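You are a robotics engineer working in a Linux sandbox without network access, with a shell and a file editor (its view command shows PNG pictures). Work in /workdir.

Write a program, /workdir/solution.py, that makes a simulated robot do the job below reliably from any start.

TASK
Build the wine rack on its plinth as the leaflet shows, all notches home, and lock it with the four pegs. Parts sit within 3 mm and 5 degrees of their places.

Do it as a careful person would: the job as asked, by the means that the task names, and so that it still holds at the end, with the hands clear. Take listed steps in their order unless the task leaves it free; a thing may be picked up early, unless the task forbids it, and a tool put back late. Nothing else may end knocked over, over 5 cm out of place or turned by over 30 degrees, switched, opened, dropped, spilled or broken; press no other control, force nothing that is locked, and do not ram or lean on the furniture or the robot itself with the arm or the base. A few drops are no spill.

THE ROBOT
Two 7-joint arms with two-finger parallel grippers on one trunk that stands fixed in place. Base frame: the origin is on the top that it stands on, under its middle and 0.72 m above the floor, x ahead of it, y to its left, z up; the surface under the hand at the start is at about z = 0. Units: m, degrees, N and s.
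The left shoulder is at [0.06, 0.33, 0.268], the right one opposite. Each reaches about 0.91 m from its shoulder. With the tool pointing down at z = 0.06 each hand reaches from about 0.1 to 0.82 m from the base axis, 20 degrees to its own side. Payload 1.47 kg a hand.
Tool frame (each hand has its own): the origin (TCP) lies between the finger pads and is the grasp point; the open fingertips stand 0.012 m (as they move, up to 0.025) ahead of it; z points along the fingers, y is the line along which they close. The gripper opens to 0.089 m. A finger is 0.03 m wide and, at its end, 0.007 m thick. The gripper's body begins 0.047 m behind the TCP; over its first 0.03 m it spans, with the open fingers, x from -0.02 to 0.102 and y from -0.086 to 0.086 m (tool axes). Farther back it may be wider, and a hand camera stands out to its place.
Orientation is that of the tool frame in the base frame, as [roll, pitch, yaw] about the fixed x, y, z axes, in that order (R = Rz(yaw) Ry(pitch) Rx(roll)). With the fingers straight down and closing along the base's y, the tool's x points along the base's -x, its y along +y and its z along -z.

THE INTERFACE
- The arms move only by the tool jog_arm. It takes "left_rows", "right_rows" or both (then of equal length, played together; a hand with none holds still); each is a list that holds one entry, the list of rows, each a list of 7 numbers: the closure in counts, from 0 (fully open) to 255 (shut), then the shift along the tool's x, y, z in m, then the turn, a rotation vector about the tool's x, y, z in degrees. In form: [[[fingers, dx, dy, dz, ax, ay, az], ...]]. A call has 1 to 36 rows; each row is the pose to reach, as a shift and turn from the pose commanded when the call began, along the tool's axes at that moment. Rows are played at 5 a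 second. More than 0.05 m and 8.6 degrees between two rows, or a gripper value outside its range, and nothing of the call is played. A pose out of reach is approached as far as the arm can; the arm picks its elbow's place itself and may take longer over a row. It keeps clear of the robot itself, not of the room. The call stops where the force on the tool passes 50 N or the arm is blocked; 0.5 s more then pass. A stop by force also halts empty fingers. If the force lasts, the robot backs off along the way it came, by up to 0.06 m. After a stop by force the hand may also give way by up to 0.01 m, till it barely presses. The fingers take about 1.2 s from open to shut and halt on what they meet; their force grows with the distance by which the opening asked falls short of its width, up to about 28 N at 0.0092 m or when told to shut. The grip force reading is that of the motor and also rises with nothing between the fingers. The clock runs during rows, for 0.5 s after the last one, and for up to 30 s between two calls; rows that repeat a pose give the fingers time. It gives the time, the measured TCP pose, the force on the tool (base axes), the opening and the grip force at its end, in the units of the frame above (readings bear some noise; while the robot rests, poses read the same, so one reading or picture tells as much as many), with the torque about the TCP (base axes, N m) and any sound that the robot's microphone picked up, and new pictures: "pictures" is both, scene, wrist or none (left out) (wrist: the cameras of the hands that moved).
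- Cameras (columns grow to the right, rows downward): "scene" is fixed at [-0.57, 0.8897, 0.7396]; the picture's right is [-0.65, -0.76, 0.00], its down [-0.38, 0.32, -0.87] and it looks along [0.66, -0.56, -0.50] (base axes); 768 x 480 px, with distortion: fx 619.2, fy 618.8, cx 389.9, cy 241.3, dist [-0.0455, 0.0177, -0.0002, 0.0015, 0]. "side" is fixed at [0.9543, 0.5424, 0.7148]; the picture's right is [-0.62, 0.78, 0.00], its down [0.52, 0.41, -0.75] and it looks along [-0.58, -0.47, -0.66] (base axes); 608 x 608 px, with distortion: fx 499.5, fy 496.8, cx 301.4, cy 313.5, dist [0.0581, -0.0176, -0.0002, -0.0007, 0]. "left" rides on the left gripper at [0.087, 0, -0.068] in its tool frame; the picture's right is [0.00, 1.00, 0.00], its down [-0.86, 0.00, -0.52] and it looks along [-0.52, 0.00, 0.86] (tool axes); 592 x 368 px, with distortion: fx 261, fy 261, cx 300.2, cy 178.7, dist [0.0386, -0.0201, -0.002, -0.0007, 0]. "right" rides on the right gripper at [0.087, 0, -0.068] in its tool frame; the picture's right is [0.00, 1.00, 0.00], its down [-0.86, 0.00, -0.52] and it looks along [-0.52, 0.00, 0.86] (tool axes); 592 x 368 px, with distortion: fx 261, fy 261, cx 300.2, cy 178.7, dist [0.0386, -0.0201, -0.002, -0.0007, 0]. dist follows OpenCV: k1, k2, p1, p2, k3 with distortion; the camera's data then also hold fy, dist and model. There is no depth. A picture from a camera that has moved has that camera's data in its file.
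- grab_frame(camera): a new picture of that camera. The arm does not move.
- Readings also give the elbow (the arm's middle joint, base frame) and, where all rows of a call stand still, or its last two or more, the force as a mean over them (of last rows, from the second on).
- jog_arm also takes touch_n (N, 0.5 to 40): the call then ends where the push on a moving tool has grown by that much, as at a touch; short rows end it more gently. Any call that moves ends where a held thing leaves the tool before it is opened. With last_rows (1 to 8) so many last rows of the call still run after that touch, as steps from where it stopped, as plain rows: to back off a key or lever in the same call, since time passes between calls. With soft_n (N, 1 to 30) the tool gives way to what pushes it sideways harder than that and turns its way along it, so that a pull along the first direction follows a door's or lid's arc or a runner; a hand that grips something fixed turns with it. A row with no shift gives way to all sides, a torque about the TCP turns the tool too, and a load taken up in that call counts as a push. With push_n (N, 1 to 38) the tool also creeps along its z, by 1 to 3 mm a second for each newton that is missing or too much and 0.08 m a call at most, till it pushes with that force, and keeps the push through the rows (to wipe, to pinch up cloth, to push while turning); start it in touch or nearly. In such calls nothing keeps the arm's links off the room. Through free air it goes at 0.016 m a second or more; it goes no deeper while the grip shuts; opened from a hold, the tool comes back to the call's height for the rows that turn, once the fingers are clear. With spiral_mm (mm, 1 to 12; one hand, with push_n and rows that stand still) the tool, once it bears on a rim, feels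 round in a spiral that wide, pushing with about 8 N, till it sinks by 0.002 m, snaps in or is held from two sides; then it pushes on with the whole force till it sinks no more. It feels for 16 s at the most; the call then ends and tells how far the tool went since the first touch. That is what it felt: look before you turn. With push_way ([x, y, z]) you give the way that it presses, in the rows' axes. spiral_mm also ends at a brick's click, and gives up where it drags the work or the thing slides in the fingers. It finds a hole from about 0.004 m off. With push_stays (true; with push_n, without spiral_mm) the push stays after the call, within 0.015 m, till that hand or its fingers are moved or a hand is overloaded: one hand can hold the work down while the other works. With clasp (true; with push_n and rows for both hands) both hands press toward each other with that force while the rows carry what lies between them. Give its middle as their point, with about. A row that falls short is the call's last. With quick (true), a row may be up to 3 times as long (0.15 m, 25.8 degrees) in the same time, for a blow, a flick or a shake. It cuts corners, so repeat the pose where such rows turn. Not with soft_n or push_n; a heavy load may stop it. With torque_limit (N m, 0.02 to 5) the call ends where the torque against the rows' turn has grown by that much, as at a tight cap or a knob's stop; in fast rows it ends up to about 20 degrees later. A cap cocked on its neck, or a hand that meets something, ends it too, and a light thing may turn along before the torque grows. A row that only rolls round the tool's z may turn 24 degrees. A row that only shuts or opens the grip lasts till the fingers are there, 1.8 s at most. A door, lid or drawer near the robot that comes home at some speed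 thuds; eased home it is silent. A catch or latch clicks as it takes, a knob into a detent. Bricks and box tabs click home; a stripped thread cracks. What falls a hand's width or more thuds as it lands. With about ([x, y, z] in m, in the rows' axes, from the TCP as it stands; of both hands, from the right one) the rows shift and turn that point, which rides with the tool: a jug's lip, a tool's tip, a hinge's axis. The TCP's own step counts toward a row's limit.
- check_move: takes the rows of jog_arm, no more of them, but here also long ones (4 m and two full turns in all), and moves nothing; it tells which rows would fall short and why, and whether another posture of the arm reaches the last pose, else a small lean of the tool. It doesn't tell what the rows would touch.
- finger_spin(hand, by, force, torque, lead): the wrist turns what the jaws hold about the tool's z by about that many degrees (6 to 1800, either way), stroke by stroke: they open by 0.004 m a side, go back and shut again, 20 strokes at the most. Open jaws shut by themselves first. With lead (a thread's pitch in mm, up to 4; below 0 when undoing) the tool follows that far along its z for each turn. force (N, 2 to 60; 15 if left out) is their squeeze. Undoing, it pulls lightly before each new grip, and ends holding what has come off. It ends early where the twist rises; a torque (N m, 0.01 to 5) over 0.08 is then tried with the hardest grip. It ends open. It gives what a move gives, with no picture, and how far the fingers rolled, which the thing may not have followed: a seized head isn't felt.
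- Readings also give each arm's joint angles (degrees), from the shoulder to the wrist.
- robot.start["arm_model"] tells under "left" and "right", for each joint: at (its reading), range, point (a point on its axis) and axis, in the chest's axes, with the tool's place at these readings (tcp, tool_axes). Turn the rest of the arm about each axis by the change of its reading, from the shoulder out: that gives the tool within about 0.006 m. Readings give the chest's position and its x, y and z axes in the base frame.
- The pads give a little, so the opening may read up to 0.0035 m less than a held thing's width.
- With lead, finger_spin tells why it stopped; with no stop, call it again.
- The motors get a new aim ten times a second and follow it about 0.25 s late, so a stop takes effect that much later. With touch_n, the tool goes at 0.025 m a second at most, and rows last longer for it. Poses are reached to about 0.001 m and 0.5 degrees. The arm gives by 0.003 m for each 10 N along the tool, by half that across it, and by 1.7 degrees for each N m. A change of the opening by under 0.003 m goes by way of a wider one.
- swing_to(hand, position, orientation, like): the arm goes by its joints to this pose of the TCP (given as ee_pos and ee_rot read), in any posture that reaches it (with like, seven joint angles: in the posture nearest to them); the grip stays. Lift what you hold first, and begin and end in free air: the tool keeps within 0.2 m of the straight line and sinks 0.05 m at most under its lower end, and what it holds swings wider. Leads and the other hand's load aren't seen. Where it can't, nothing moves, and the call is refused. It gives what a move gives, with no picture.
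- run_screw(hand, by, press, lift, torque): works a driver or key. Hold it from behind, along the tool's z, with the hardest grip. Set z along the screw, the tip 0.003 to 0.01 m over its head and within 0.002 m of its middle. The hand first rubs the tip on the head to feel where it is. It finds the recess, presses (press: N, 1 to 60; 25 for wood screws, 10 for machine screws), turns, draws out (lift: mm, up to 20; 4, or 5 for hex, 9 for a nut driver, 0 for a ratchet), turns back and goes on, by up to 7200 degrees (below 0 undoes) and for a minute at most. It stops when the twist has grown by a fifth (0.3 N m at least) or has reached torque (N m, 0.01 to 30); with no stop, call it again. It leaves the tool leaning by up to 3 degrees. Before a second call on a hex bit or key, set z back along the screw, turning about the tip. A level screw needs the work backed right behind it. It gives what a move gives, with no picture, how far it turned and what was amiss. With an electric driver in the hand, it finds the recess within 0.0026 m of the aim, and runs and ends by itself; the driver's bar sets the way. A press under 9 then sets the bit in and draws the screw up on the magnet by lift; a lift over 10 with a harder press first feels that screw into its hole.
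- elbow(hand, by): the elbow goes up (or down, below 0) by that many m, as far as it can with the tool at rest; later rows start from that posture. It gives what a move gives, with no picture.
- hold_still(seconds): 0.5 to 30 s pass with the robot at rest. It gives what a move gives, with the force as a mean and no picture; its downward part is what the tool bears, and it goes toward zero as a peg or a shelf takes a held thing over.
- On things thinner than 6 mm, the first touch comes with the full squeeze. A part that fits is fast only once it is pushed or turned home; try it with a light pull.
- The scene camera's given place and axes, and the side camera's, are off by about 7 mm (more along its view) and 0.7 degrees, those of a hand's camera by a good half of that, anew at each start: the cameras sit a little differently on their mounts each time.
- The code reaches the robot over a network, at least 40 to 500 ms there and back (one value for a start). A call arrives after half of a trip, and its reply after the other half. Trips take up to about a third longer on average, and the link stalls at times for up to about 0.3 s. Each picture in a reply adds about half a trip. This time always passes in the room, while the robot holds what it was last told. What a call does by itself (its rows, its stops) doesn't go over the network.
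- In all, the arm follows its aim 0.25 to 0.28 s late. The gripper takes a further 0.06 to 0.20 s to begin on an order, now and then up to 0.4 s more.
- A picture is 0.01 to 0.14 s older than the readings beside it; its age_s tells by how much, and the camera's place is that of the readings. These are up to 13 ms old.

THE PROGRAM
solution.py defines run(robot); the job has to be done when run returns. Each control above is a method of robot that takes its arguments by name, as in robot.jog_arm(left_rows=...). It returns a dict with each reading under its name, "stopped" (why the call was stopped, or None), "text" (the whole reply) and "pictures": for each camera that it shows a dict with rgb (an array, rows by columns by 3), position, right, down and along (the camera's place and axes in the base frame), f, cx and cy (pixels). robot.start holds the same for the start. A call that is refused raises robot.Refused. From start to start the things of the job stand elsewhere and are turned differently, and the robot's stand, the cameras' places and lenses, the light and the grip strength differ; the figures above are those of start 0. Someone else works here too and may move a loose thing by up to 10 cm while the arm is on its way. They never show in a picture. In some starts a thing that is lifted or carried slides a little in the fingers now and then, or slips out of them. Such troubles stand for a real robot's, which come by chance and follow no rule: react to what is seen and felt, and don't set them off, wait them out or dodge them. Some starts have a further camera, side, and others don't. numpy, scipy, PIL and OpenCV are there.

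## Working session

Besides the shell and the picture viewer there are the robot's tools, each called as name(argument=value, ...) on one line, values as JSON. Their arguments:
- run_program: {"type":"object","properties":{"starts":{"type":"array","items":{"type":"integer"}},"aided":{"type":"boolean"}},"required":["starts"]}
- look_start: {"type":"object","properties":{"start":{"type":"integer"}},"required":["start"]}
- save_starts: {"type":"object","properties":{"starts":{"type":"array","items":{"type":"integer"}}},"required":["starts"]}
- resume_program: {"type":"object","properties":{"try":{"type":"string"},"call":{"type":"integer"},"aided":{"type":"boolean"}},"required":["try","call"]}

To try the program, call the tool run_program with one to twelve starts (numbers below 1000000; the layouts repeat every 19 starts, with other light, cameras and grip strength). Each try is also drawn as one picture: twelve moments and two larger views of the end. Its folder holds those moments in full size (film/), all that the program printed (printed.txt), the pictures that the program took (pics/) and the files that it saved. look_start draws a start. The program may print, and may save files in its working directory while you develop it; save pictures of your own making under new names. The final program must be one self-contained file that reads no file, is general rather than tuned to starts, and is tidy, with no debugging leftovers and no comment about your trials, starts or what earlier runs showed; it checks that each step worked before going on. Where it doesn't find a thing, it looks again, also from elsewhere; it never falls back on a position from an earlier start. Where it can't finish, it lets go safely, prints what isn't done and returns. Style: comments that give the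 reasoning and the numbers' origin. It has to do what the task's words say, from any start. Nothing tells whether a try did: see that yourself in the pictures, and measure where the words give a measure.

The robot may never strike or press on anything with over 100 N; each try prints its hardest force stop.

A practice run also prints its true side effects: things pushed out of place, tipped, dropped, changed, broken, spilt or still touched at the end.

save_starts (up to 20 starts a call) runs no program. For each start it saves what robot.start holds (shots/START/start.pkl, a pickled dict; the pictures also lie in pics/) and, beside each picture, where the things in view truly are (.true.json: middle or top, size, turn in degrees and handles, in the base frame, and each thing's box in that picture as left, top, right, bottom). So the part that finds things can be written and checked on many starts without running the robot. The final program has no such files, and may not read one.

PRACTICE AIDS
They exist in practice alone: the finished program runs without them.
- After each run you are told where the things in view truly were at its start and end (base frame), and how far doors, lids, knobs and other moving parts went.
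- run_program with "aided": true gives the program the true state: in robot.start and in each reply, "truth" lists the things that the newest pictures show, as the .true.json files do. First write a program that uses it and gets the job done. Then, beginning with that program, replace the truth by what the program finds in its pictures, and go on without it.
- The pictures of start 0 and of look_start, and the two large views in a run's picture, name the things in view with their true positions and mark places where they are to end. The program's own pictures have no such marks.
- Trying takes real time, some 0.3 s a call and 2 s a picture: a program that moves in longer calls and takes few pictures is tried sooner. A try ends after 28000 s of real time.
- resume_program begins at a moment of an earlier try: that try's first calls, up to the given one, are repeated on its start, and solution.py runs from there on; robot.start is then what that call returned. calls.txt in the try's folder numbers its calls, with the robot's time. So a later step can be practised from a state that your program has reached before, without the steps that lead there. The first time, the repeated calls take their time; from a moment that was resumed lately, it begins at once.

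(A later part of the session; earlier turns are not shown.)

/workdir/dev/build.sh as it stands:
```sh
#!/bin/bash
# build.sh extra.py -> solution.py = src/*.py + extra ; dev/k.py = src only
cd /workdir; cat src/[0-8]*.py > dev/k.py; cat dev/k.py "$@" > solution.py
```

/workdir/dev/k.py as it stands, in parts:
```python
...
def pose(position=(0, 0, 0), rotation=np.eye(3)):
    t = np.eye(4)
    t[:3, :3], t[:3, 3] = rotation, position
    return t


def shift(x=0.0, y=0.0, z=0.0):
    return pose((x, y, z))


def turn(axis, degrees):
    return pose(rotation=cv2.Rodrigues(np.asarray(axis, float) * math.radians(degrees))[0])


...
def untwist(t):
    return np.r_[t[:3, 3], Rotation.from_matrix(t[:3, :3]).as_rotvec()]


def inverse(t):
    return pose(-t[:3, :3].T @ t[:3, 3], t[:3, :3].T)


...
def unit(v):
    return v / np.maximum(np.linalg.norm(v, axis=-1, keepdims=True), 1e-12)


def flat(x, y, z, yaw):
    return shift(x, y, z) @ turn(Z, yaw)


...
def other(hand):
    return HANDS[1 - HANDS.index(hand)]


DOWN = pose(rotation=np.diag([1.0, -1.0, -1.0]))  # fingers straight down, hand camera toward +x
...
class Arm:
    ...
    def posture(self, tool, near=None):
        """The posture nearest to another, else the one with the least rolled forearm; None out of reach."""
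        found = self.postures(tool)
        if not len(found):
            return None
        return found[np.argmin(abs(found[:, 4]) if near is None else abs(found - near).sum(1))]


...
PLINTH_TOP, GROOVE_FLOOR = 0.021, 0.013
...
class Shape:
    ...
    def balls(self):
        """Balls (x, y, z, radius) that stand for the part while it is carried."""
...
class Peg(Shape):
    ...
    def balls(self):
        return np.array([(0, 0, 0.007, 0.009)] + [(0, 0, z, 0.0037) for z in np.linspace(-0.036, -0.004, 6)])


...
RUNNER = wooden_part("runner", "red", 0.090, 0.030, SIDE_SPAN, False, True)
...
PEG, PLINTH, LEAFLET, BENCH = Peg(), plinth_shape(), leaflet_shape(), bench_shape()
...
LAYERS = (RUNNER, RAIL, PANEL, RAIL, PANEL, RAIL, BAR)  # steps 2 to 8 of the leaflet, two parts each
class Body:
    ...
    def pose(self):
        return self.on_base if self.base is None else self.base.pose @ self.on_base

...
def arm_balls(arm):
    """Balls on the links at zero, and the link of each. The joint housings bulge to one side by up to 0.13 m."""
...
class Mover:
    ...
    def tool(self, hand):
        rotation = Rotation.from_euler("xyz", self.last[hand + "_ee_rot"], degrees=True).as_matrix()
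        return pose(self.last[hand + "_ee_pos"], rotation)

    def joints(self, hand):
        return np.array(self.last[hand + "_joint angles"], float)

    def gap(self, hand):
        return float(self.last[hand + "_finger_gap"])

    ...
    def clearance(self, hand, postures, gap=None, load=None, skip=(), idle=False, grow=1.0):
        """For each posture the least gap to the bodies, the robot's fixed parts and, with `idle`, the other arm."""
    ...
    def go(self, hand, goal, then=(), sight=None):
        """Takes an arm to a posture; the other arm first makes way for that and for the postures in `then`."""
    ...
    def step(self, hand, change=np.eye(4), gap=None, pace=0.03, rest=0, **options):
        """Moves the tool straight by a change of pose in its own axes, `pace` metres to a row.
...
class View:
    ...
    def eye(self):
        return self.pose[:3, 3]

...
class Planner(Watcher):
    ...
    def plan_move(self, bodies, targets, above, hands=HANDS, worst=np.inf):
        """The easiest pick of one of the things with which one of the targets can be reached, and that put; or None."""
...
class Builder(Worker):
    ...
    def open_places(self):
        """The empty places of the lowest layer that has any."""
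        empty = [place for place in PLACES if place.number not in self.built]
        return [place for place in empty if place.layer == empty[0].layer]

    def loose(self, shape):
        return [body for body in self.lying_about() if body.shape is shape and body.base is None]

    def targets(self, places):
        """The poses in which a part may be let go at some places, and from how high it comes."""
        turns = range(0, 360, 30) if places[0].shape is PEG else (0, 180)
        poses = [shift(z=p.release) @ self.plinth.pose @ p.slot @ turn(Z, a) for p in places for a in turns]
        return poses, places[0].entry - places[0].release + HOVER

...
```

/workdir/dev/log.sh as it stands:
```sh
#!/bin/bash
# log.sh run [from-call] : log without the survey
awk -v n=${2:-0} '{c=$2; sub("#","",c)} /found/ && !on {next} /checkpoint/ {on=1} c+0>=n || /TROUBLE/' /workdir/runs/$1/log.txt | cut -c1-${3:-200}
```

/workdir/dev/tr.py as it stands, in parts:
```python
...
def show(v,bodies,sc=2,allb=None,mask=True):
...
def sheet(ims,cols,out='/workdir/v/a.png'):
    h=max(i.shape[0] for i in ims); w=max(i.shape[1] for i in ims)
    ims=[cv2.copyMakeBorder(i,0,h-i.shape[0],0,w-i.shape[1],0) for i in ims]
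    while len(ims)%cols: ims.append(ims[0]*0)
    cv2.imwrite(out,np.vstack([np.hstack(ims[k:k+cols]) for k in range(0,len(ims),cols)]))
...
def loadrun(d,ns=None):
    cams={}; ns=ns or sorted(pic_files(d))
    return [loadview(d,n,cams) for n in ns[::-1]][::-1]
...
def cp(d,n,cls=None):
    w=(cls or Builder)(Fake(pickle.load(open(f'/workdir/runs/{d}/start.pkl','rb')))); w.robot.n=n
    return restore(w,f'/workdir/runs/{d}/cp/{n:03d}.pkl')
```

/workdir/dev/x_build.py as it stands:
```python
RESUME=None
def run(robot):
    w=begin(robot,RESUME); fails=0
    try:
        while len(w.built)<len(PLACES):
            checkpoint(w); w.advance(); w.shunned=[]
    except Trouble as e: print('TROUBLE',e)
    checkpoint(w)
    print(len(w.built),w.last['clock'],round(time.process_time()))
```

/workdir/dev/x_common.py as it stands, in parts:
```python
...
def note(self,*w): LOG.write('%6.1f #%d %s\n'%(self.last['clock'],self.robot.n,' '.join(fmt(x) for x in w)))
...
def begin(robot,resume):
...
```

```bash
cd /workdir && for s in 4 7 8; do dev/log.sh 011_start$s | tail -7; echo; done; dev/log.sh 011_start1 | grep -v checkpoint; head -60 /tmp/o3 | cut -c1-150
```

```text
 163.1 #65 == checkpoint 1 cpu 24
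 163.1 #65 take left runner at (0.094, -0.242, 0.015) 4.398 (26.2 -0.0 39.0 | 180.00 -24.00 180.00) 0.030
 173.3 #70   measure runner 0.749 54 (0.5 0.0 -0.1 | -0.02 0.03 0.00)
 175.7 #72   measure runner 0.712 120 (-0.3 -0.0 -0.1 | -0.06 0.07 0.03)
 178.8 #74   down None (0.3 -0.5 -121.4 | 0.00 0.00 0.10) [-0.7  0.7 -0.2]
       TROUBLE the fingers met something on the way to the runner at (0.094, -0.242, 0.015)
 180.0 #75 == checkpoint 1 cpu 25

 105.3 #49 == checkpoint 0 cpu 23
 105.3 #49 take left peg at (0.664, 0.284, 0.007) 9.946 (-6.0 -24.8 3.6 | 176.75 -74.13 79.41) 0.027
 117.5 #52   measure peg 0.751 47 (1.0 3.8 -4.0 | 2.99 -0.15 -0.00)
 119.3 #54   measure peg 0.714 94 (0.4 1.0 -1.2 | -0.19 0.39 -0.01)
 123.8 #56   down stopped in row 5 (left hand): the force on the tool changed by as much as was asked; the commanded pose now lies on the row's line, as far along as the tool got (-0.1 -1.1 -2.8 | -0.
       TROUBLE the fingers met something on the way to the peg at (0.659, 0.283, 0.001)
 125.8 #57 == checkpoint 0 cpu 26

  96.7 #49 == checkpoint 0 cpu 23
  96.7 #49 take left peg at (0.744, 0.192, 0.008) 3.795 (-0.3 -22.8 2.4 | 0.00 -56.88 -90.82) 0.034
 114.6 #54   measure peg 0.659 44 (0.1 7.1 -1.0 | 0.04 -0.73 0.00)
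 115.9 #56   measure peg 0.696 97 (0.1 2.6 -0.2 | -1.41 0.28 -0.01)
 119.6 #58   down stopped in row 5 (left hand): the force on the tool changed by as much as was asked; the commanded pose now lies on the row's line, as far along as the tool got (1.2 -0.8 -8.4 | 0.04
       TROUBLE the fingers met something on the way to the peg at (0.743, 0.191, -0.002)
 120.9 #59 == checkpoint 0 cpu 27

 100.7 #50 take left peg at (0.793, 0.051, 0.007) 13.772 (-1.9 -20.6 12.7 | -125.05 60.36 -35.91) 0.034
 119.9 #56   measure peg 0.746 46 (-1.1 4.2 -1.0 | -1.26 0.59 -0.01)
 122.2 #58   measure peg 0.722 88 (0.1 -0.2 0.1 | 2.85 0.52 0.01)
 126.3 #60   down None (0.7 -0.3 -0.6 | 0.04 0.10 -0.10) [0.3 0.2 2.1]
 128.0 #61   shut 0.020 27.800 (0.3 0.1 -1.3 | 0.24 -0.20 -0.10) [-0.9 -2.2  2.6]
 129.6 #62   lift None 0.020 [-0.2  0.3  0.1]
 129.6 #63   measure peg 0.547 36 (-0.9 0.0 1.3 | 2.07 -0.53 -0.02)
 129.6 #63 set down left peg (363.6 30.6 10.9 | -82.47 4.96 120.65)
 136.7 #65   measure peg 0.660 37 (0.4 0.3 0.2 | -0.49 -0.08 -0.01)
 140.0 #67   down None (0.3 1.4 -0.1 | -0.13 -0.27 -0.25) [-0.4 -0.1  0.1]
 142.9 #70   measure peg 0.673 53 (3.6 4.9 -1.8 | 0.72 0.62 0.01)
 142.9 #70 take left runner at (0.729, 0.399, 0.014) 1.500 (0.0 0.0 35.1 | 180.00 0.00 0.00) 0.030
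 150.5 #73   measure runner 0.774 75 (0.2 -0.0 -0.0 | -0.12 0.10 0.18)
 151.8 #75   measure runner 0.765 149 (0.0 -0.1 -0.2 | -0.23 0.15 -0.03)
 155.8 #77   down None (0.1 -0.6 1.2 | 0.15 -0.45 -0.07) [-0.3 -0.4  0.3]
 157.5 #78   shut 0.014 27.600 (1.2 -0.5 0.2 | 0.15 -0.45 -0.07) [ 0.5  0.3 -1. ]
 158.9 #79   lift None 0.014 [ 0.3  0.9 -0.5]
 158.9 #80   measure runner 0.691 45 (0.1 -0.2 -0.3 | -0.08 0.17 -0.04)
 158.9 #80 fit left runner (-148.0 -0.0 13.0 | 0.00 0.00 90.00) [ 19.4587  21.6804   0.     113.9853  -0.6239  44.4153 -84.2921]
 163.2 #83   measure runner 0.648 45 (-0.3 -0.2 -0.8 | 0.10 0.33 0.10)
 163.2 #83   measure plinth 0.810 23 (0.7 -0.6 0.0 | -0.01 0.00 -0.07)
 164.8 #84   creep (-0.7 -0.3 23.2 | 0.04 -0.14 0.20)
 165.8 #85   creep (0.0 -0.1 15.2 | -0.06 0.36 -0.30)
 166.7 #86   creep (-0.5 -0.2 9.5 | 0.04 -0.14 0.20)
 169.1 #87   sink True (0.3 0.5 0.1 | 0.04 -0.04 0.10) [-0.4 -0.1  0.1] [ 0.1  -0.06 -0.02]
 172.0 #90   measure runner 0.739 74 (-0.4 0.0 -1.4 | -0.29 0.88 0.03)
 172.0 #90   measure plinth 0.708 102 (-0.1 -0.2 0.0 | -0.10 -0.07 -0.14)
 172.0 #90 take left runner at (0.545, 0.621, 0.015) 2.321 (-5.2 0.0 37.6 | 180.00 -12.00 0.00) 0.030
 179.1 #92   measure runner 0.710 75 (-0.2 0.0 0.3 | 0.07 0.04 -0.06)
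 180.4 #94   measure runner 0.721 145 (-0.1 0.2 0.0 | 0.15 -0.01 -0.03)
 184.4 #96   down None (-0.6 0.0 -0.1 | -0.01 -0.22 -0.09) [ 0.1  0.8 -0.3]
 186.1 #97   shut 0.014 27.600 (-0.7 -0.1 -0.1 | 0.09 -0.22 -0.09) [ 0.  -0.8 -0.2]
 187.5 #98   lift None 0.014 [ 0.3 -0.7  0.6]
 187.5 #99   measure runner 0.649 29 (-1.7 -0.1 -0.4 | 0.39 0.37 0.11)
 187.5 #99 fit left runner (148.0 0.0 13.0 | 0.00 0.00 90.00) [   6.5454   -1.2828    0.      147.301  -160.4621  -37.2349   66.4098]
       TROUBLE the left arm's swing was refused: it found no way there; nothing moved
  File "/tmp/p.py", line 7, in <module>
    exec(open('dev/sim_plan.py').read())
  File "<string>", line 23, in <module>
  File "/workdir/dev/k.py", line 1796, in advance
    pick = plan[0] if plan else self.plan_relay(bodies)
  File "/workdir/dev/k.py", line 1758, in plan_relay
    wait = holds and self.plan_wait(body, holds, self.useful)
  File "/workdir/dev/k.py", line 1556, in plan_wait
    if useful(Body(body.shape, where)):
  File "/workdir/dev/k.py", line 1744, in useful
    plan = self.plan_move([body], *self.targets(places), worst=EASY_GRIP)
  File "/workdir/dev/k.py", line 1515, in plan_move
    pick = puts.get(key, True) and self.plan_pick(hand, body, grip)
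  File "/workdir/dev/k.py", line 1458, in plan_pick
    approach = self.snug(hand, [at @ shift(z=-d) for d in np.linspace(0, back, round(back / 0.018) + 1)], grip.gap)
  File "/workdir/dev/k.py", line 1448, in snug
    if self.clearance(hand, postures, gap, skip=skip, grow=1.27).min() >= 0:
  File "/workdir/dev/k.py", line 534, in clearance
    least = np.minimum(least, gaps.min(1))
    def _amin(a, axis=None, out=None, keepdims=False,
         15228165 function calls (15203329 primitive calls) in 59.988 seconds

   Ordered by: cumulative time
   List reduced from 2281 to 22 due to restriction <22>

   ncalls  tottime  percall  cumtime  percall filename:lineno(function)
    378/1    0.010    0.000   60.000   60.000 {built-in method builtins.exec}
        3    0.000    0.000   58.434   19.478 /workdir/dev/k.py:1787(advance)
       15    0.041    0.003   54.511    3.634 /workdir/dev/k.py:1508(plan_move)
     2454    0.294    0.000   51.428    0.021 /workdir/dev/k.py:1452(plan_pick)
        3    0.002    0.001   45.475   15.158 /workdir/dev/k.py:1748(plan_relay)
        1    0.001    0.001   44.997   44.997 /workdir/dev/k.py:1545(plan_wait)
       13    0.001    0.000   43.591    3.353 /workdir/dev/k.py:1738(useful)
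     5567    0.238    0.000   41.305    0.007 /workdir/dev/k.py:1433(snug)
     8569   10.110    0.001   27.140    0.003 /workdir/dev/k.py:509(gaps)
     3961    0.990    0.000   26.543    0.007 /workdir/dev/k.py:525(clearance)
    11237    1.744    0.000   12.471    0.001 /workdir/dev/k.py:140(postures)
   141548    4.649    0.000   11.058    0.000 /workdir/dev/k.py:232(distance)
     2420    0.066    0.000    9.787    0.004 /workdir/dev/k.py:674(line_postures)
  1046748    9.749    0.000    9.749    0.000 {method 'reduce' of 'numpy.ufunc' objects}
     8720    0.152    0.000    9.638    0.001 /workdir/dev/k.py:169(posture)
   517389    0.599    0.000    6.914    0.000 {method 'max' of 'numpy.ndarray' objects}
     3979    0.310    0.000    6.673    0.002 /workdir/dev/k.py:492(balls)
    22474    1.871    0.000    6.174    0.000 /workdir/dev/k.py:147(trial)
     3987    0.830    0.000    5.916    0.001 /workdir/dev/k.py:115(links)


['Ul3']
```

```bash
cd /workdir && cat > /tmp/a.py <<'E'
import sys; sys.path.insert(0,'/workdir/dev')
from tr import *
V=loadrun('runs/011_start3',[146,148,213,216])
sheet([show(v,[b for b in v.B if b.shape in LAYERS+(PLINTH,)],2,v.B)[:,250:950] for v in V],2)
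E
rm -f v/a.png; python3 /tmp/a.py; cat > dev/x_exp.py <<'E'
RESUME=('011_start3',146)
def run(robot):
    w=begin(robot,RESUME); h='left'
    def cam():
        p=w.last['pictures'][h]; return pose(p["position"], np.array([p[k] for k in ("right", "down", "along")]).T)@inverse(w.cameras[h].mount)
    w.step(h,shift(z=-0.005),pictures='wrist'); T0=w.tool(h); C0=cam(); c=np.eye(4)
    def mv(d,tag):
        nonlocal c
        c=c@d; w.step(h,d,pictures='wrist'); w.note(tag,'cmd',c,'ee',inverse(T0)@w.tool(h),'cam',inverse(C0)@cam(),w.joints(h))
    for i in range(8): mv(shift(x=0.0003),'x')
    for i in range(6): mv(shift(x=-0.0003),'-x')
    for i in range(6): mv(shift(y=0.0003),'y')
    for i in range(7): mv(turn(Z,0.1),'yaw')
    for i in range(4): mv(turn(Z,-0.1),'-yaw')
    for i in range(8): mv(shift(z=0.004),'z')
    print(w.last['text'])
E
dev/build.sh dev/x_common.py dev/x_exp.py
```

```text
(no output)
```

View /workdir/v/a.png

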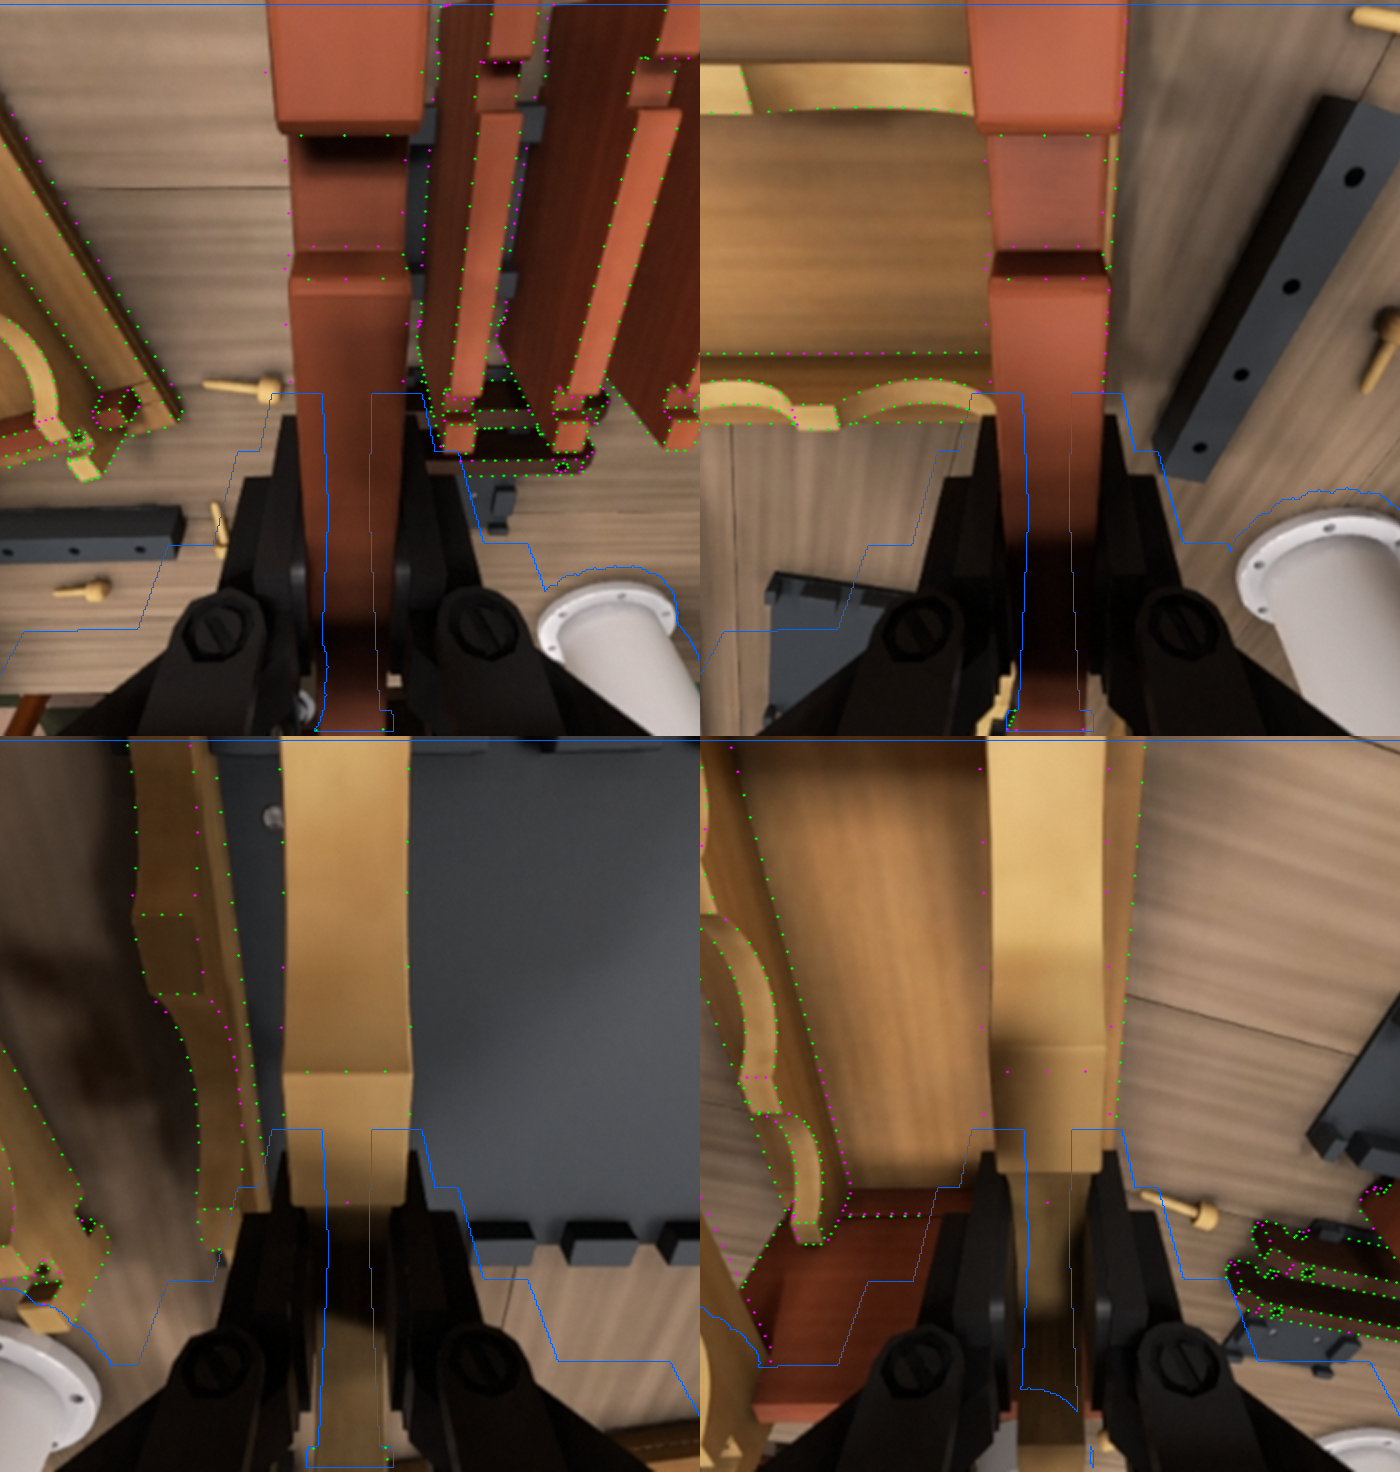

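resume_program(try="011_start3", call=146)

```text
start 3: the program ran to its end; ended at 359 s after 40 calls; force stops 0; side effects: slot side1 a is still touched; picture: runs/012_start3/film.png
truly, at the start (base frame, m): rack plinth middle [0.468, 0.179, 0.011], turned -164.0 degrees; notched runner middle [0.122, -0.039, 0.015], turned 97.0 degrees; notched runner middle [0.358, -0.383, 0.015], turned 47.0 degrees; scalloped rail middle [0.224, 0.54, 0.028], turned -90.0 degrees; scalloped rail middle [0.266, 0.54, 0.028], turned -90.0 degrees; side panel middle [0.469, -0.087, 0.059], turned 0.0 degrees; side panel middle [0.469, -0.139, 0.059], turned 0.0 degrees; scalloped rail middle [0.308, 0.54, 0.028], turned -90.0 degrees; scalloped rail middle [0.124, 0.605, 0.022], turned -82.0 degrees; side panel middle [0.469, -0.191, 0.059], turned 0.0 degrees; side panel middle [0.469, -0.243, 0.059], turned 0.0 degrees; scalloped rail middle [0.392, 0.54, 0.028], turned -90.0 degrees; scalloped rail middle [0.434, 0.54, 0.028], turned -90.0 degrees; dark top bar middle [0.3, -0.165, 0.023], turned -90.0 degrees; dark top bar middle [0.342, -0.165, 0.023], turned -90.0 degrees; locking peg middle [0.344, -0.014, 0.007], turned -6.0 degrees
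truly, at the end (base frame, m): rack plinth middle [0.468, 0.179, 0.011], turned -164.0 degrees; notched runner middle [0.326, 0.139, 0.028], turned -74.0 degrees; scalloped rail middle [0.224, 0.54, 0.028], turned -90.0 degrees; scalloped rail middle [0.266, 0.54, 0.028], turned -90.0 degrees; side panel middle [0.47, -0.089, 0.167], turned -1.0 degrees; side panel middle [0.469, -0.139, 0.059], turned 0.0 degrees; scalloped rail middle [0.308, 0.54, 0.028], turned -90.0 degrees; scalloped rail middle [0.124, 0.605, 0.022], turned -82.0 degrees; side panel middle [0.469, -0.191, 0.059], turned 0.0 degrees; side panel middle [0.469, -0.243, 0.059], turned 0.0 degrees; scalloped rail middle [0.451, 0.242, 0.044], turned 16.0 degrees; scalloped rail middle [0.487, 0.117, 0.044], turned -164.0 degrees; dark top bar middle [0.3, -0.165, 0.023], turned -90.0 degrees; dark top bar middle [0.342, -0.165, 0.023], turned -90.0 degrees; locking peg middle [0.347, -0.014, 0.007], turned -7.0 degrees; locking peg middle [0.129, 0.155, 0.007], turned 16.0 degrees
clock: 358.5
left_ee_pos: [0.4697, -0.0887, 0.2116]
left_ee_rot: [179.9, 0.2, -0.7]
left_wrist_force: [0.2, 1.2, -1.7]
left_ft_torque: [0.02, 0.01, 0.0]
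left_finger_gap: 0.0142
left_grip_force: 27.9
left_joint angles: [43.4, 23.3, 2.6, 89.0, -0.9, 67.9, 45.5]
left_elbow: [0.1768, 0.2144, 0.5179]
right_ee_pos: [0.4224, -0.3943, 0.3919]
right_ee_rot: [-179.8, 0.0, 51.3]
right_wrist_force: [0.0, -0.5, -0.1]
right_ft_torque: [0.0, 0.03, -0.03]
right_finger_gap: 0.03
right_grip_force: 0.0
right_joint angles: [-9.0, -19.8, -0.9, 109.8, -0.2, 90.2, -61.1]
right_elbow: [0.0106, -0.3231, 0.5595]
left joints allow a turn about the tool's z of: [230.0, -140.0]
chest position: [0.0002, -0.0002, 0.2679]
chest axes: [[1.0, 0.0, 0.0], [0.0, 1.0, 0.0], [0.0, 0.0, 1.0]]
```

```bash
cd /workdir && cut -c8-230 runs/012_start3/log.txt
```

```text
#148 x cmd (0.3 0.0 0.0 | 0.00 0.00 0.00) ee (0.1 -0.0 0.1 | 0.00 0.00 0.00) cam (0.1 0.0 0.1 | -0.01 0.00 0.00) [43.6 21.9  2.4 85.6 -0.7 72.5 45.8]
#149 x cmd (0.6 0.0 0.0 | 0.00 0.00 0.00) ee (1.2 0.4 -0.7 | 0.00 0.00 0.00) cam (1.1 0.5 -0.7 | -0.01 0.01 -0.01) [43.5 22.1  2.4 85.3 -0.7 72.7 45.8]
#150 x cmd (0.9 0.0 0.0 | 0.00 0.00 0.00) ee (1.1 0.3 -0.5 | 0.00 0.00 0.00) cam (1.0 0.5 -0.4 | -0.00 0.00 -0.01) [43.5 22.1  2.4 85.3 -0.7 72.7 45.8]
#151 x cmd (1.2 0.0 0.0 | 0.00 0.00 0.00) ee (1.5 -0.7 0.3 | 0.00 0.00 0.00) cam (1.6 -0.6 0.4 | 0.01 -0.02 -0.03) [43.4 22.   2.4 85.5 -0.7 72.6 45.7]
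#152 x cmd (1.5 0.0 0.0 | 0.00 0.00 0.00) ee (2.1 -0.1 -0.3 | 0.00 0.00 0.00) cam (2.4 0.0 -0.5 | -0.03 0.05 0.00) [43.4 22.2  2.4 85.2 -0.7 72.7 45.7]
#153 x cmd (1.8 0.0 0.0 | 0.00 0.00 0.00) ee (2.4 -0.2 0.4 | 0.00 0.00 0.00) cam (2.3 0.1 0.2 | 0.02 0.01 -0.01) [43.4 22.2  2.4 85.2 -0.7 72.6 45.7]
#154 x cmd (2.1 0.0 0.0 | 0.00 0.00 0.00) ee (2.4 -0.2 0.3 | 0.00 0.00 0.00) cam (2.3 0.2 0.1 | 0.01 0.02 -0.01) [43.4 22.2  2.4 85.2 -0.7 72.7 45.7]
#155 x cmd (2.4 0.0 0.0 | 0.00 0.00 0.00) ee (2.4 -0.2 0.3 | 0.00 0.00 0.00) cam (2.3 0.2 0.1 | 0.01 0.02 -0.01) [43.4 22.2  2.4 85.2 -0.7 72.7 45.7]
#156 -x cmd (2.1 0.0 0.0 | 0.00 0.00 0.00) ee (2.4 -0.2 0.3 | 0.00 0.00 0.00) cam (2.3 0.2 0.1 | 0.01 0.02 -0.01) [43.4 22.2  2.4 85.2 -0.7 72.7 45.7]
#157 -x cmd (1.8 0.0 0.0 | 0.00 0.00 0.00) ee (2.4 -0.2 0.3 | 0.00 0.00 0.00) cam (2.3 0.2 0.1 | 0.01 0.02 -0.01) [43.4 22.2  2.4 85.2 -0.7 72.7 45.7]
#158 -x cmd (1.5 0.0 0.0 | 0.00 0.00 0.00) ee (2.4 -0.2 0.3 | 0.00 0.00 0.00) cam (2.3 0.2 0.1 | 0.01 0.02 -0.01) [43.4 22.2  2.4 85.2 -0.7 72.7 45.7]
#159 -x cmd (1.2 0.0 0.0 | 0.00 0.00 0.00) ee (0.8 0.4 1.0 | 0.00 0.00 0.00) cam (0.7 0.7 1.0 | 0.01 0.01 0.01) [43.5 22.1  2.4 85.5 -0.7 72.5 45.8]
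#160 -x cmd (0.9 0.0 0.0 | 0.00 0.00 0.00) ee (1.1 0.4 0.2 | 0.00 0.00 0.00) cam (1.1 0.7 0.3 | 0.03 0.01 0.01) [43.5 22.1  2.4 85.4 -0.7 72.6 45.8]
#161 -x cmd (0.6 0.0 0.0 | 0.00 0.00 0.00) ee (1.1 0.4 0.2 | 0.00 0.00 0.00) cam (1.1 0.7 0.3 | 0.03 0.01 0.00) [43.5 22.1  2.4 85.4 -0.7 72.6 45.8]
#162 y cmd (0.6 0.3 0.0 | 0.00 0.00 0.00) ee (1.1 0.4 0.2 | 0.00 0.00 0.00) cam (1.1 0.7 0.3 | 0.02 0.01 0.00) [43.5 22.1  2.4 85.4 -0.7 72.6 45.8]
#163 y cmd (0.6 0.6 0.0 | 0.00 0.00 0.00) ee (1.1 0.4 0.2 | 0.00 0.00 0.00) cam (1.1 0.7 0.3 | 0.02 0.01 0.00) [43.5 22.1  2.4 85.4 -0.7 72.6 45.8]
#164 y cmd (0.6 0.9 0.0 | 0.00 0.00 0.00) ee (1.1 0.4 0.2 | 0.00 0.00 0.00) cam (1.1 0.7 0.3 | 0.02 0.01 0.00) [43.5 22.1  2.4 85.4 -0.7 72.6 45.8]
#165 y cmd (0.6 1.2 0.0 | 0.00 0.00 0.00) ee (0.6 1.4 -0.5 | 0.00 0.00 0.00) cam (0.7 1.4 -0.1 | -0.01 0.04 0.01) [43.6 22.2  2.5 85.2 -0.8 72.7 45.9]
#166 y cmd (0.6 1.5 0.0 | 0.00 0.00 0.00) ee (0.7 1.3 -0.3 | 0.00 0.00 0.00) cam (0.7 1.2 0.0 | -0.00 0.03 -0.01) [43.6 22.2  2.5 85.2 -0.7 72.7 45.9]
#167 y cmd (0.6 1.8 0.0 | 0.00 0.00 0.00) ee (0.7 1.2 -0.3 | 0.00 0.00 0.00) cam (0.7 1.2 0.0 | -0.00 0.03 -0.01) [43.6 22.2  2.5 85.2 -0.7 72.7 45.9]
#168 yaw cmd (0.6 1.8 0.0 | 0.00 0.00 0.10) ee (0.6 1.6 -0.1 | -0.00 0.00 -0.10) cam (0.7 1.6 0.3 | -0.01 0.04 -0.04) [43.6 22.2  2.5 85.2 -0.7 72.6 46. ]
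#169 yaw cmd (0.6 1.8 0.0 | 0.00 0.00 0.20) ee (0.3 2.0 -0.1 | 0.00 -0.00 0.50) cam (0.1 2.2 -0.1 | 0.01 0.01 0.48) [43.6 22.3  2.6 85.1 -0.8 72.7 45.5]
#170 yaw cmd (0.6 1.8 0.0 | 0.00 0.00 0.30) ee (0.3 2.1 -0.1 | 0.00 -0.00 0.50) cam (0.2 2.2 -0.1 | 0.01 0.01 0.48) [43.6 22.3  2.6 85.1 -0.8 72.7 45.5]
#171 yaw cmd (0.6 1.8 0.0 | 0.00 0.00 0.40) ee (0.3 2.1 -0.1 | 0.00 -0.00 0.50) cam (0.2 2.3 -0.1 | 0.01 0.01 0.48) [43.6 22.3  2.6 85.1 -0.8 72.7 45.5]
#172 yaw cmd (0.6 1.8 0.0 | 0.00 0.00 0.50) ee (2.0 1.4 0.5 | 0.00 -0.00 0.50) cam (1.9 1.7 0.4 | -0.01 0.01 0.48) [43.5 22.4  2.5 85.  -0.8 72.7 45.4]
#173 yaw cmd (0.6 1.8 0.0 | 0.00 0.00 0.60) ee (1.8 1.5 0.5 | 0.00 -0.00 0.50) cam (1.7 1.8 0.3 | -0.01 0.02 0.50) [43.5 22.4  2.5 85.  -0.8 72.7 45.4]
#174 yaw cmd (0.6 1.8 0.0 | 0.00 0.00 0.70) ee (1.8 1.4 -0.0 | 0.00 -0.00 1.00) cam (1.8 1.6 -0.0 | 0.02 -0.00 1.02) [43.4 22.4  2.6 84.9 -0.8 72.8 44.9]
#175 -yaw cmd (0.6 1.8 0.0 | 0.00 0.00 0.60) ee (1.8 1.5 -0.0 | 0.00 -0.00 1.00) cam (1.8 1.7 0.1 | 0.02 -0.00 1.00) [43.4 22.4  2.6 84.9 -0.8 72.8 44.9]
#176 -yaw cmd (0.6 1.8 0.0 | 0.00 0.00 0.50) ee (1.8 1.4 -0.0 | 0.00 -0.00 1.00) cam (1.8 1.7 0.1 | 0.02 -0.00 1.00) [43.4 22.4  2.6 84.9 -0.8 72.8 44.9]
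#177 -yaw cmd (0.6 1.8 0.0 | 0.00 0.00 0.40) ee (1.8 1.7 0.6 | 0.00 -0.00 0.50) cam (1.7 2.0 0.7 | 0.02 0.01 0.49) [43.5 22.5  2.5 84.9 -0.8 72.7 45.4]
#178 -yaw cmd (0.6 1.8 0.0 | 0.00 0.00 0.30) ee (1.7 1.7 0.6 | 0.00 -0.00 0.50) cam (1.6 2.1 0.6 | 0.02 0.00 0.50) [43.5 22.4  2.5 84.9 -0.8 72.7 45.4]
#179 z cmd (0.6 1.8 4.0 | 0.00 0.00 0.30) ee (0.5 1.5 4.2 | 0.00 -0.00 0.50) cam (0.8 1.5 4.4 | -0.01 0.02 0.48) [43.5 22.3  2.6 85.7 -0.8 72.  45.5]
#180 z cmd (0.6 1.8 8.0 | 0.00 0.00 0.30) ee (0.6 1.4 7.8 | 0.00 -0.00 0.50) cam (0.6 1.5 8.0 | 0.03 -0.01 0.49) [43.5 22.4  2.6 86.2 -0.8 71.5 45.5]
#181 z cmd (0.6 1.8 12.0 | 0.00 0.00 0.30) ee (0.8 1.5 11.6 | 0.00 -0.00 0.50) cam (0.8 1.7 11.8 | 0.04 -0.02 0.49) [43.5 22.5  2.6 86.6 -0.8 70.9 45.5]
#182 z cmd (0.6 1.8 16.0 | 0.00 0.00 0.30) ee (0.9 1.8 16.0 | 0.00 -0.00 0.50) cam (1.0 1.8 16.0 | 0.02 0.00 0.50) [43.5 22.7  2.6 87.1 -0.8 70.3 45.5]
#183 z cmd (0.6 1.8 20.0 | 0.00 0.00 0.30) ee (1.0 1.6 20.8 | 0.00 -0.10 0.50) cam (1.0 2.0 21.1 | 0.05 -0.03 0.47) [43.5 22.9  2.6 87.7 -0.8 69.6 45.5]
#184 z cmd (0.6 1.8 24.0 | 0.00 0.00 0.30) ee (1.2 1.8 24.1 | 0.00 -0.00 0.50) cam (1.1 1.8 24.2 | 0.03 -0.02 0.49) [43.5 23.   2.6 88.1 -0.9 69.1 45.5]
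#185 z cmd (0.6 1.8 28.0 | 0.00 0.00 0.30) ee (0.6 3.0 27.8 | 0.00 -0.00 0.50) cam (0.9 2.8 27.6 | -0.01 0.02 0.53) [43.5 23.2  2.6 88.4 -0.9 68.6 45.6]
#186 z cmd (0.6 1.8 32.0 | 0.00 0.00 0.30) ee (1.3 1.7 32.5 | 0.00 -0.00 0.50) cam (1.4 1.8 32.6 | 0.03 -0.02 0.48) [43.4 23.3  2.6 89.  -0.9 67.9 45.5]
```

```bash
cd /workdir
cat > dev/x_exp.py <<'E'
RESUME=('011_start4',65)
def run(robot):
    w=begin(robot,RESUME); h='left'
    places=w.open_places(); pick=w.plan_move(w.loose(RUNNER),*w.targets(places))[0]
    w.go(h,pick.approach[0],then=[*pick.approach,*pick.lift])
    w.note(pick.back,w.joints(h),w.joints('right'),[w.clearance(h,q,idle=True)[0] for q in pick.approach])
    def chk(d,n=12):
        v=untwist(d); v[3:]=np.degrees(v[3:])
        r=w.robot.check_move(left_rows=[[[w.counts[h],*(v*i/n).tolist()] for i in range(1,n+1)]]); print({k:x for k,x in r.items() if k!='pictures'})
    chk(shift(z=pick.back))
    w.step(h,shift(z=pick.back-0.05),pace=0.015); print(w.last['text'][:400])
    chk(shift(z=0.05))
E
dev/build.sh dev/x_common.py dev/x_exp.py
```

```text
(no output)
```

resume_program(try="011_start4", call=65)

```text
start 4: the program ran to its end; ended at 169 s after 6 calls; force stops 0; side effects: none; picture: runs/013_start4/film.png
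truly, at the start (base frame, m): rack plinth middle [0.464, -0.048, 0.011], turned -28.0 degrees; notched runner middle [0.475, -0.527, 0.015], turned 163.0 degrees; notched runner middle [0.094, -0.243, 0.015], turned -168.0 degrees; scalloped rail middle [0.204, 0.284, 0.029], turned -95.0 degrees; scalloped rail middle [0.266, 0.34, 0.028], turned -90.0 degrees; side panel middle [0.469, -0.287, 0.059], turned 0.0 degrees; side panel middle [0.469, -0.339, 0.059], turned 0.0 degrees; scalloped rail middle [0.308, 0.34, 0.028], turned -90.0 degrees; scalloped rail middle [0.35, 0.34, 0.028], turned -90.0 degrees; side panel middle [0.469, -0.391, 0.059], turned 0.0 degrees; side panel middle [0.469, -0.443, 0.059], turned 0.0 degrees; scalloped rail middle [0.392, 0.34, 0.028], turned -90.0 degrees; scalloped rail middle [0.434, 0.34, 0.028], turned -90.0 degrees; dark top bar middle [0.3, -0.365, 0.023], turned -90.0 degrees; dark top bar middle [0.196, -0.496, 0.017], turned -30.0 degrees; locking peg middle [0.479, 0.172, 0.007], turned -22.0 degrees
truly, at the end (base frame, m): rack plinth middle [0.464, -0.048, 0.011], turned -28.0 degrees; notched runner middle [0.594, -0.118, 0.028], turned 62.0 degrees; notched runner middle [0.094, -0.243, 0.015], turned -168.0 degrees; scalloped rail middle [0.204, 0.284, 0.029], turned -95.0 degrees; scalloped rail middle [0.266, 0.34, 0.028], turned -90.0 degrees; side panel middle [0.469, -0.287, 0.059], turned 0.0 degrees; side panel middle [0.469, -0.339, 0.059], turned 0.0 degrees; scalloped rail middle [0.308, 0.34, 0.028], turned -90.0 degrees; scalloped rail middle [0.35, 0.34, 0.028], turned -90.0 degrees; side panel middle [0.469, -0.391, 0.059], turned 0.0 degrees; side panel middle [0.469, -0.443, 0.059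], turned 0.0 degrees; scalloped rail middle [0.392, 0.34, 0.028], turned -90.0 degrees; scalloped rail middle [0.434, 0.34, 0.028], turned -90.0 degrees; dark top bar middle [0.3, -0.365, 0.023], turned -90.0 degrees; dark top bar middle [0.196, -0.496, 0.017], turned -30.0 degrees; locking peg middle [0.479, 0.172, 0.007], turned -22.0 degrees
{'stopped': None, 'text': 'left hand would fall short: row 3, 4, 5, 6, 7, 8, 9, 10, 11, 12 (row 3: the arm would meet the other arm; short by 0.011 m and 0.0 degrees; no clear posture reaches the last pose from here)', 'left hand would fall short': 'row 3, 4, 5, 6, 7, 8, 9, 10, 11, 12 (row 3: the arm would meet the other arm; short by 0.011 m and 0.0 degrees; no clear posture reaches the last pose from here)'}
clock: 168.2
left_ee_pos: [0.1677, -0.2257, 0.1526]
left_ee_rot: [180.0, -23.8, -167.9]
left_wrist_force: [-0.8, -0.5, -0.3]
left_ft_torque: [-0.01, -0.01, -0.03]
left_finger_gap: 0.0889
left_grip_force: 0.1
left_joint angles: [69.8, 24.6, 0.9, 98.7, 26.3, 62.5, -110.7]
left_elbow: [0.1162, 0.1696, 0.5121]
left hand out of reach, approached as far as the arm can: row 3 (row 3: the arm would meet t
{'stopped': None, 'text': 'left hand would fall short: row 1, 2, 3, 4, 5, 6, 7, 8, 9, 10, 11, 12 (row 1: the arm would meet the other arm; short by 0.003 m and 0.0 degrees; no clear posture reaches the last pose from here; it does with the tool turned by [-12.0, 8.0, 4.0] degrees about the base axes)', 'left hand would fall short': 'row 1, 2, 3, 4, 5, 6, 7, 8, 9, 10, 11, 12 (row 1: the arm would meet the other arm; short by 0.003 m and 0.0 degrees; no clear posture reaches the last pose from here; it does with the tool turned by [-12.0, 8.0, 4.0] degrees about the base axes)'}
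```

```bash
cd /workdir && cat runs/013_start4/log.txt; cat > /tmp/a.py <<'E'
import sys; sys.path.insert(0,'/workdir/dev')
from tr import *
w=cp('013_start4',65) if 0 else cp('011_start4',65)
q=np.array([69.8, 24.6, 0.9, 98.7, 26.3, 62.5, -110.7]); c,r,n=w.balls('left',q,0.0888); c=c[0]
import re
qr=np.array([float(x) for x in re.findall(r'\[([^\]]*)\]',open('runs/013_start4/log.txt').read())[1].split()])
c2,r2,n2=w.balls('right',qr); c2=c2[0]
D=np.linalg.norm(c[:,None]-c2,axis=-1)-r[:,None]-r2
for k in np.argsort(D.ravel())[:6]:
    i,j=divmod(k,len(r2)); print(i,w.arm_balls['left'][1][i] if i<n else 'hand',c[i].round(3),r[i],'|',j,w.arm_balls['right'][1][j] if j<n else 'hand',c2[j].round(3),D[i,j].round(3))
D=np.linalg.norm(c[:,None]-w.fixed[:,:3],axis=-1)-r[:,None]-w.fixed[:,3]; D[:10]=1
for k in np.argsort(D.ravel())[:4]:
    i,j=divmod(k,len(w.fixed)); print(i,c[i].round(3),r[i],w.fixed[j].round(3),D[i,j].round(3))
E
python3 /tmp/a.py; ls runs/013_start4/film
```

```text
 166.1 #68 0.150 [  69.3   23.5    0.    96.3   25.8   66.2 -110.4] [  9.5 -20.1   0.4 110.    0.   90.   99.8] [0.016 0.008 0.003 0.002 0.004 0.009 0.014 0.011 0.008]
24 hand [ 0.118 -0.236  0.266] 0.024 | 0 0 [ 0.058 -0.32   0.268] 0.021
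21 5 [ 0.269 -0.204  0.388] 0.05 | 89 hand [ 0.371 -0.267  0.438] 0.062
25 hand [ 0.156 -0.228  0.273] 0.014 | 0 0 [ 0.058 -0.32   0.268] 0.062
24 hand [ 0.118 -0.236  0.266] 0.024 | 2 1 [ 0.038 -0.334  0.329] 0.065
21 5 [ 0.269 -0.204  0.388] 0.05 | 88 hand [ 0.381 -0.267  0.426] 0.073
21 5 [ 0.269 -0.204  0.388] 0.05 | 91 hand [ 0.383 -0.254  0.455] 0.073
24 [ 0.118 -0.236  0.266] 0.024 [ 0.06  -0.33   0.268  0.07 ] 0.017
24 [ 0.118 -0.236  0.266] 0.024 [ 0.06  -0.33   0.23   0.052] 0.04
24 [ 0.118 -0.236  0.266] 0.024 [ 0.06  -0.33   0.195  0.052] 0.055
25 [ 0.156 -0.228  0.273] 0.014 [ 0.06  -0.33   0.268  0.07 ] 0.056
00_0s.png
01_14s.png
02_31s.png
03_43s.png
04_58s.png
05_69s.png
06_93s.png
07_105s.png
08_123s.png
09_138s.png
10_156s.png
11_169s.png
```

```bash
cd /workdir && cat > dev/x_exp.py <<'E'
RESUME=('011_start4',65)
import re
def run(robot):
    w=begin(robot,RESUME); rng=np.random.default_rng(1); out=[]
    w.step('left',gap=0.03)
    for h,p in (('left',(0.2,0.05,0.2)),('left',(0.1,0.16,0.2)),('left',(0.2,-0.16,0.2)),('left',(0.26,0.3,0.22)),('right',(0.16,-0.1,0.2)),('right',(0.27,-0.3,0.33)),('right',(0.2,0.16,0.2))):
      for yaw in (0,120,240):
        T=flat(*p,yaw+rng.uniform(-30,30))@DOWN@turn(Y,rng.uniform(-10,25)); q=w.arms[h].posture(T)
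        if q is None or w.clearance(h,q)[0]<0.02: continue
        try: w.go(h,q)
        except Trouble: continue
        T=w.tool(h)
        for k in range(9):
            goal=[np.array([0,0,rng.uniform(0,0.3)]),np.array([0.06,0.33*np.sign(p[1]),rng.uniform(0,0.25)])][k%2]+rng.normal(size=3)*0.04
            d=goal-T[:3,3]; d=unit(d)*0.216; v=T[:3,:3].T@d
            r=w.robot.check_move(**{h+'_rows':[[[w.counts[h],*(v*i/36).tolist(),0,0,0] for i in range(1,37)]]})
            out.append((h,T,d,w.joints(h),w.joints(other(h)),w.gap(other(h)),r['text']))
    pickle.dump(out,open('probe.pkl','wb'))
E
dev/build.sh dev/x_common.py dev/x_exp.py
```

```text
(no output)
```

resume_program(try="011_start4", call=65)

```text
start 4: the program ran to its end; ended at 331 s after 198 calls; force stops 0; side effects: none; picture: runs/014_start4/film.png
truly, at the start (base frame, m): rack plinth middle [0.464, -0.048, 0.011], turned -28.0 degrees; notched runner middle [0.475, -0.527, 0.015], turned 163.0 degrees; notched runner middle [0.094, -0.243, 0.015], turned -168.0 degrees; scalloped rail middle [0.204, 0.284, 0.029], turned -95.0 degrees; scalloped rail middle [0.266, 0.34, 0.028], turned -90.0 degrees; side panel middle [0.469, -0.287, 0.059], turned 0.0 degrees; side panel middle [0.469, -0.339, 0.059], turned 0.0 degrees; scalloped rail middle [0.308, 0.34, 0.028], turned -90.0 degrees; scalloped rail middle [0.35, 0.34, 0.028], turned -90.0 degrees; side panel middle [0.469, -0.391, 0.059], turned 0.0 degrees; side panel middle [0.469, -0.443, 0.059], turned 0.0 degrees; scalloped rail middle [0.392, 0.34, 0.028], turned -90.0 degrees; scalloped rail middle [0.434, 0.34, 0.028], turned -90.0 degrees; dark top bar middle [0.3, -0.365, 0.023], turned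 -90.0 degrees; dark top bar middle [0.196, -0.496, 0.017], turned -30.0 degrees; locking peg middle [0.479, 0.172, 0.007], turned -22.0 degrees
truly, at the end (base frame, m): rack plinth middle [0.464, -0.048, 0.011], turned -28.0 degrees; notched runner middle [0.594, -0.118, 0.028], turned 62.0 degrees; notched runner middle [0.094, -0.243, 0.015], turned -168.0 degrees; scalloped rail middle [0.204, 0.284, 0.029], turned -95.0 degrees; scalloped rail middle [0.266, 0.34, 0.028], turned -90.0 degrees; side panel middle [0.469, -0.287, 0.059], turned 0.0 degrees; side panel middle [0.469, -0.339, 0.059], turned 0.0 degrees; scalloped rail middle [0.308, 0.34, 0.028], turned -90.0 degrees; scalloped rail middle [0.35, 0.34, 0.028], turned -90.0 degrees; side panel middle [0.469, -0.391, 0.059], turned 0.0 degrees; side panel middle [0.469, -0.443, 0.059], turned 0.0 degrees; scalloped rail middle [0.392, 0.34, 0.028], turned -90.0 degrees; scalloped rail middle [0.434, 0.34, 0.028], turned -90.0 degrees; dark top bar middle [0.3, -0.365, 0.023], turned -90.0 degrees; dark top bar middle [0.196, -0.496, 0.017], turned -30.0 degrees; locking peg middle [0.479, 0.172, 0.007], turned -22.0 degrees
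```

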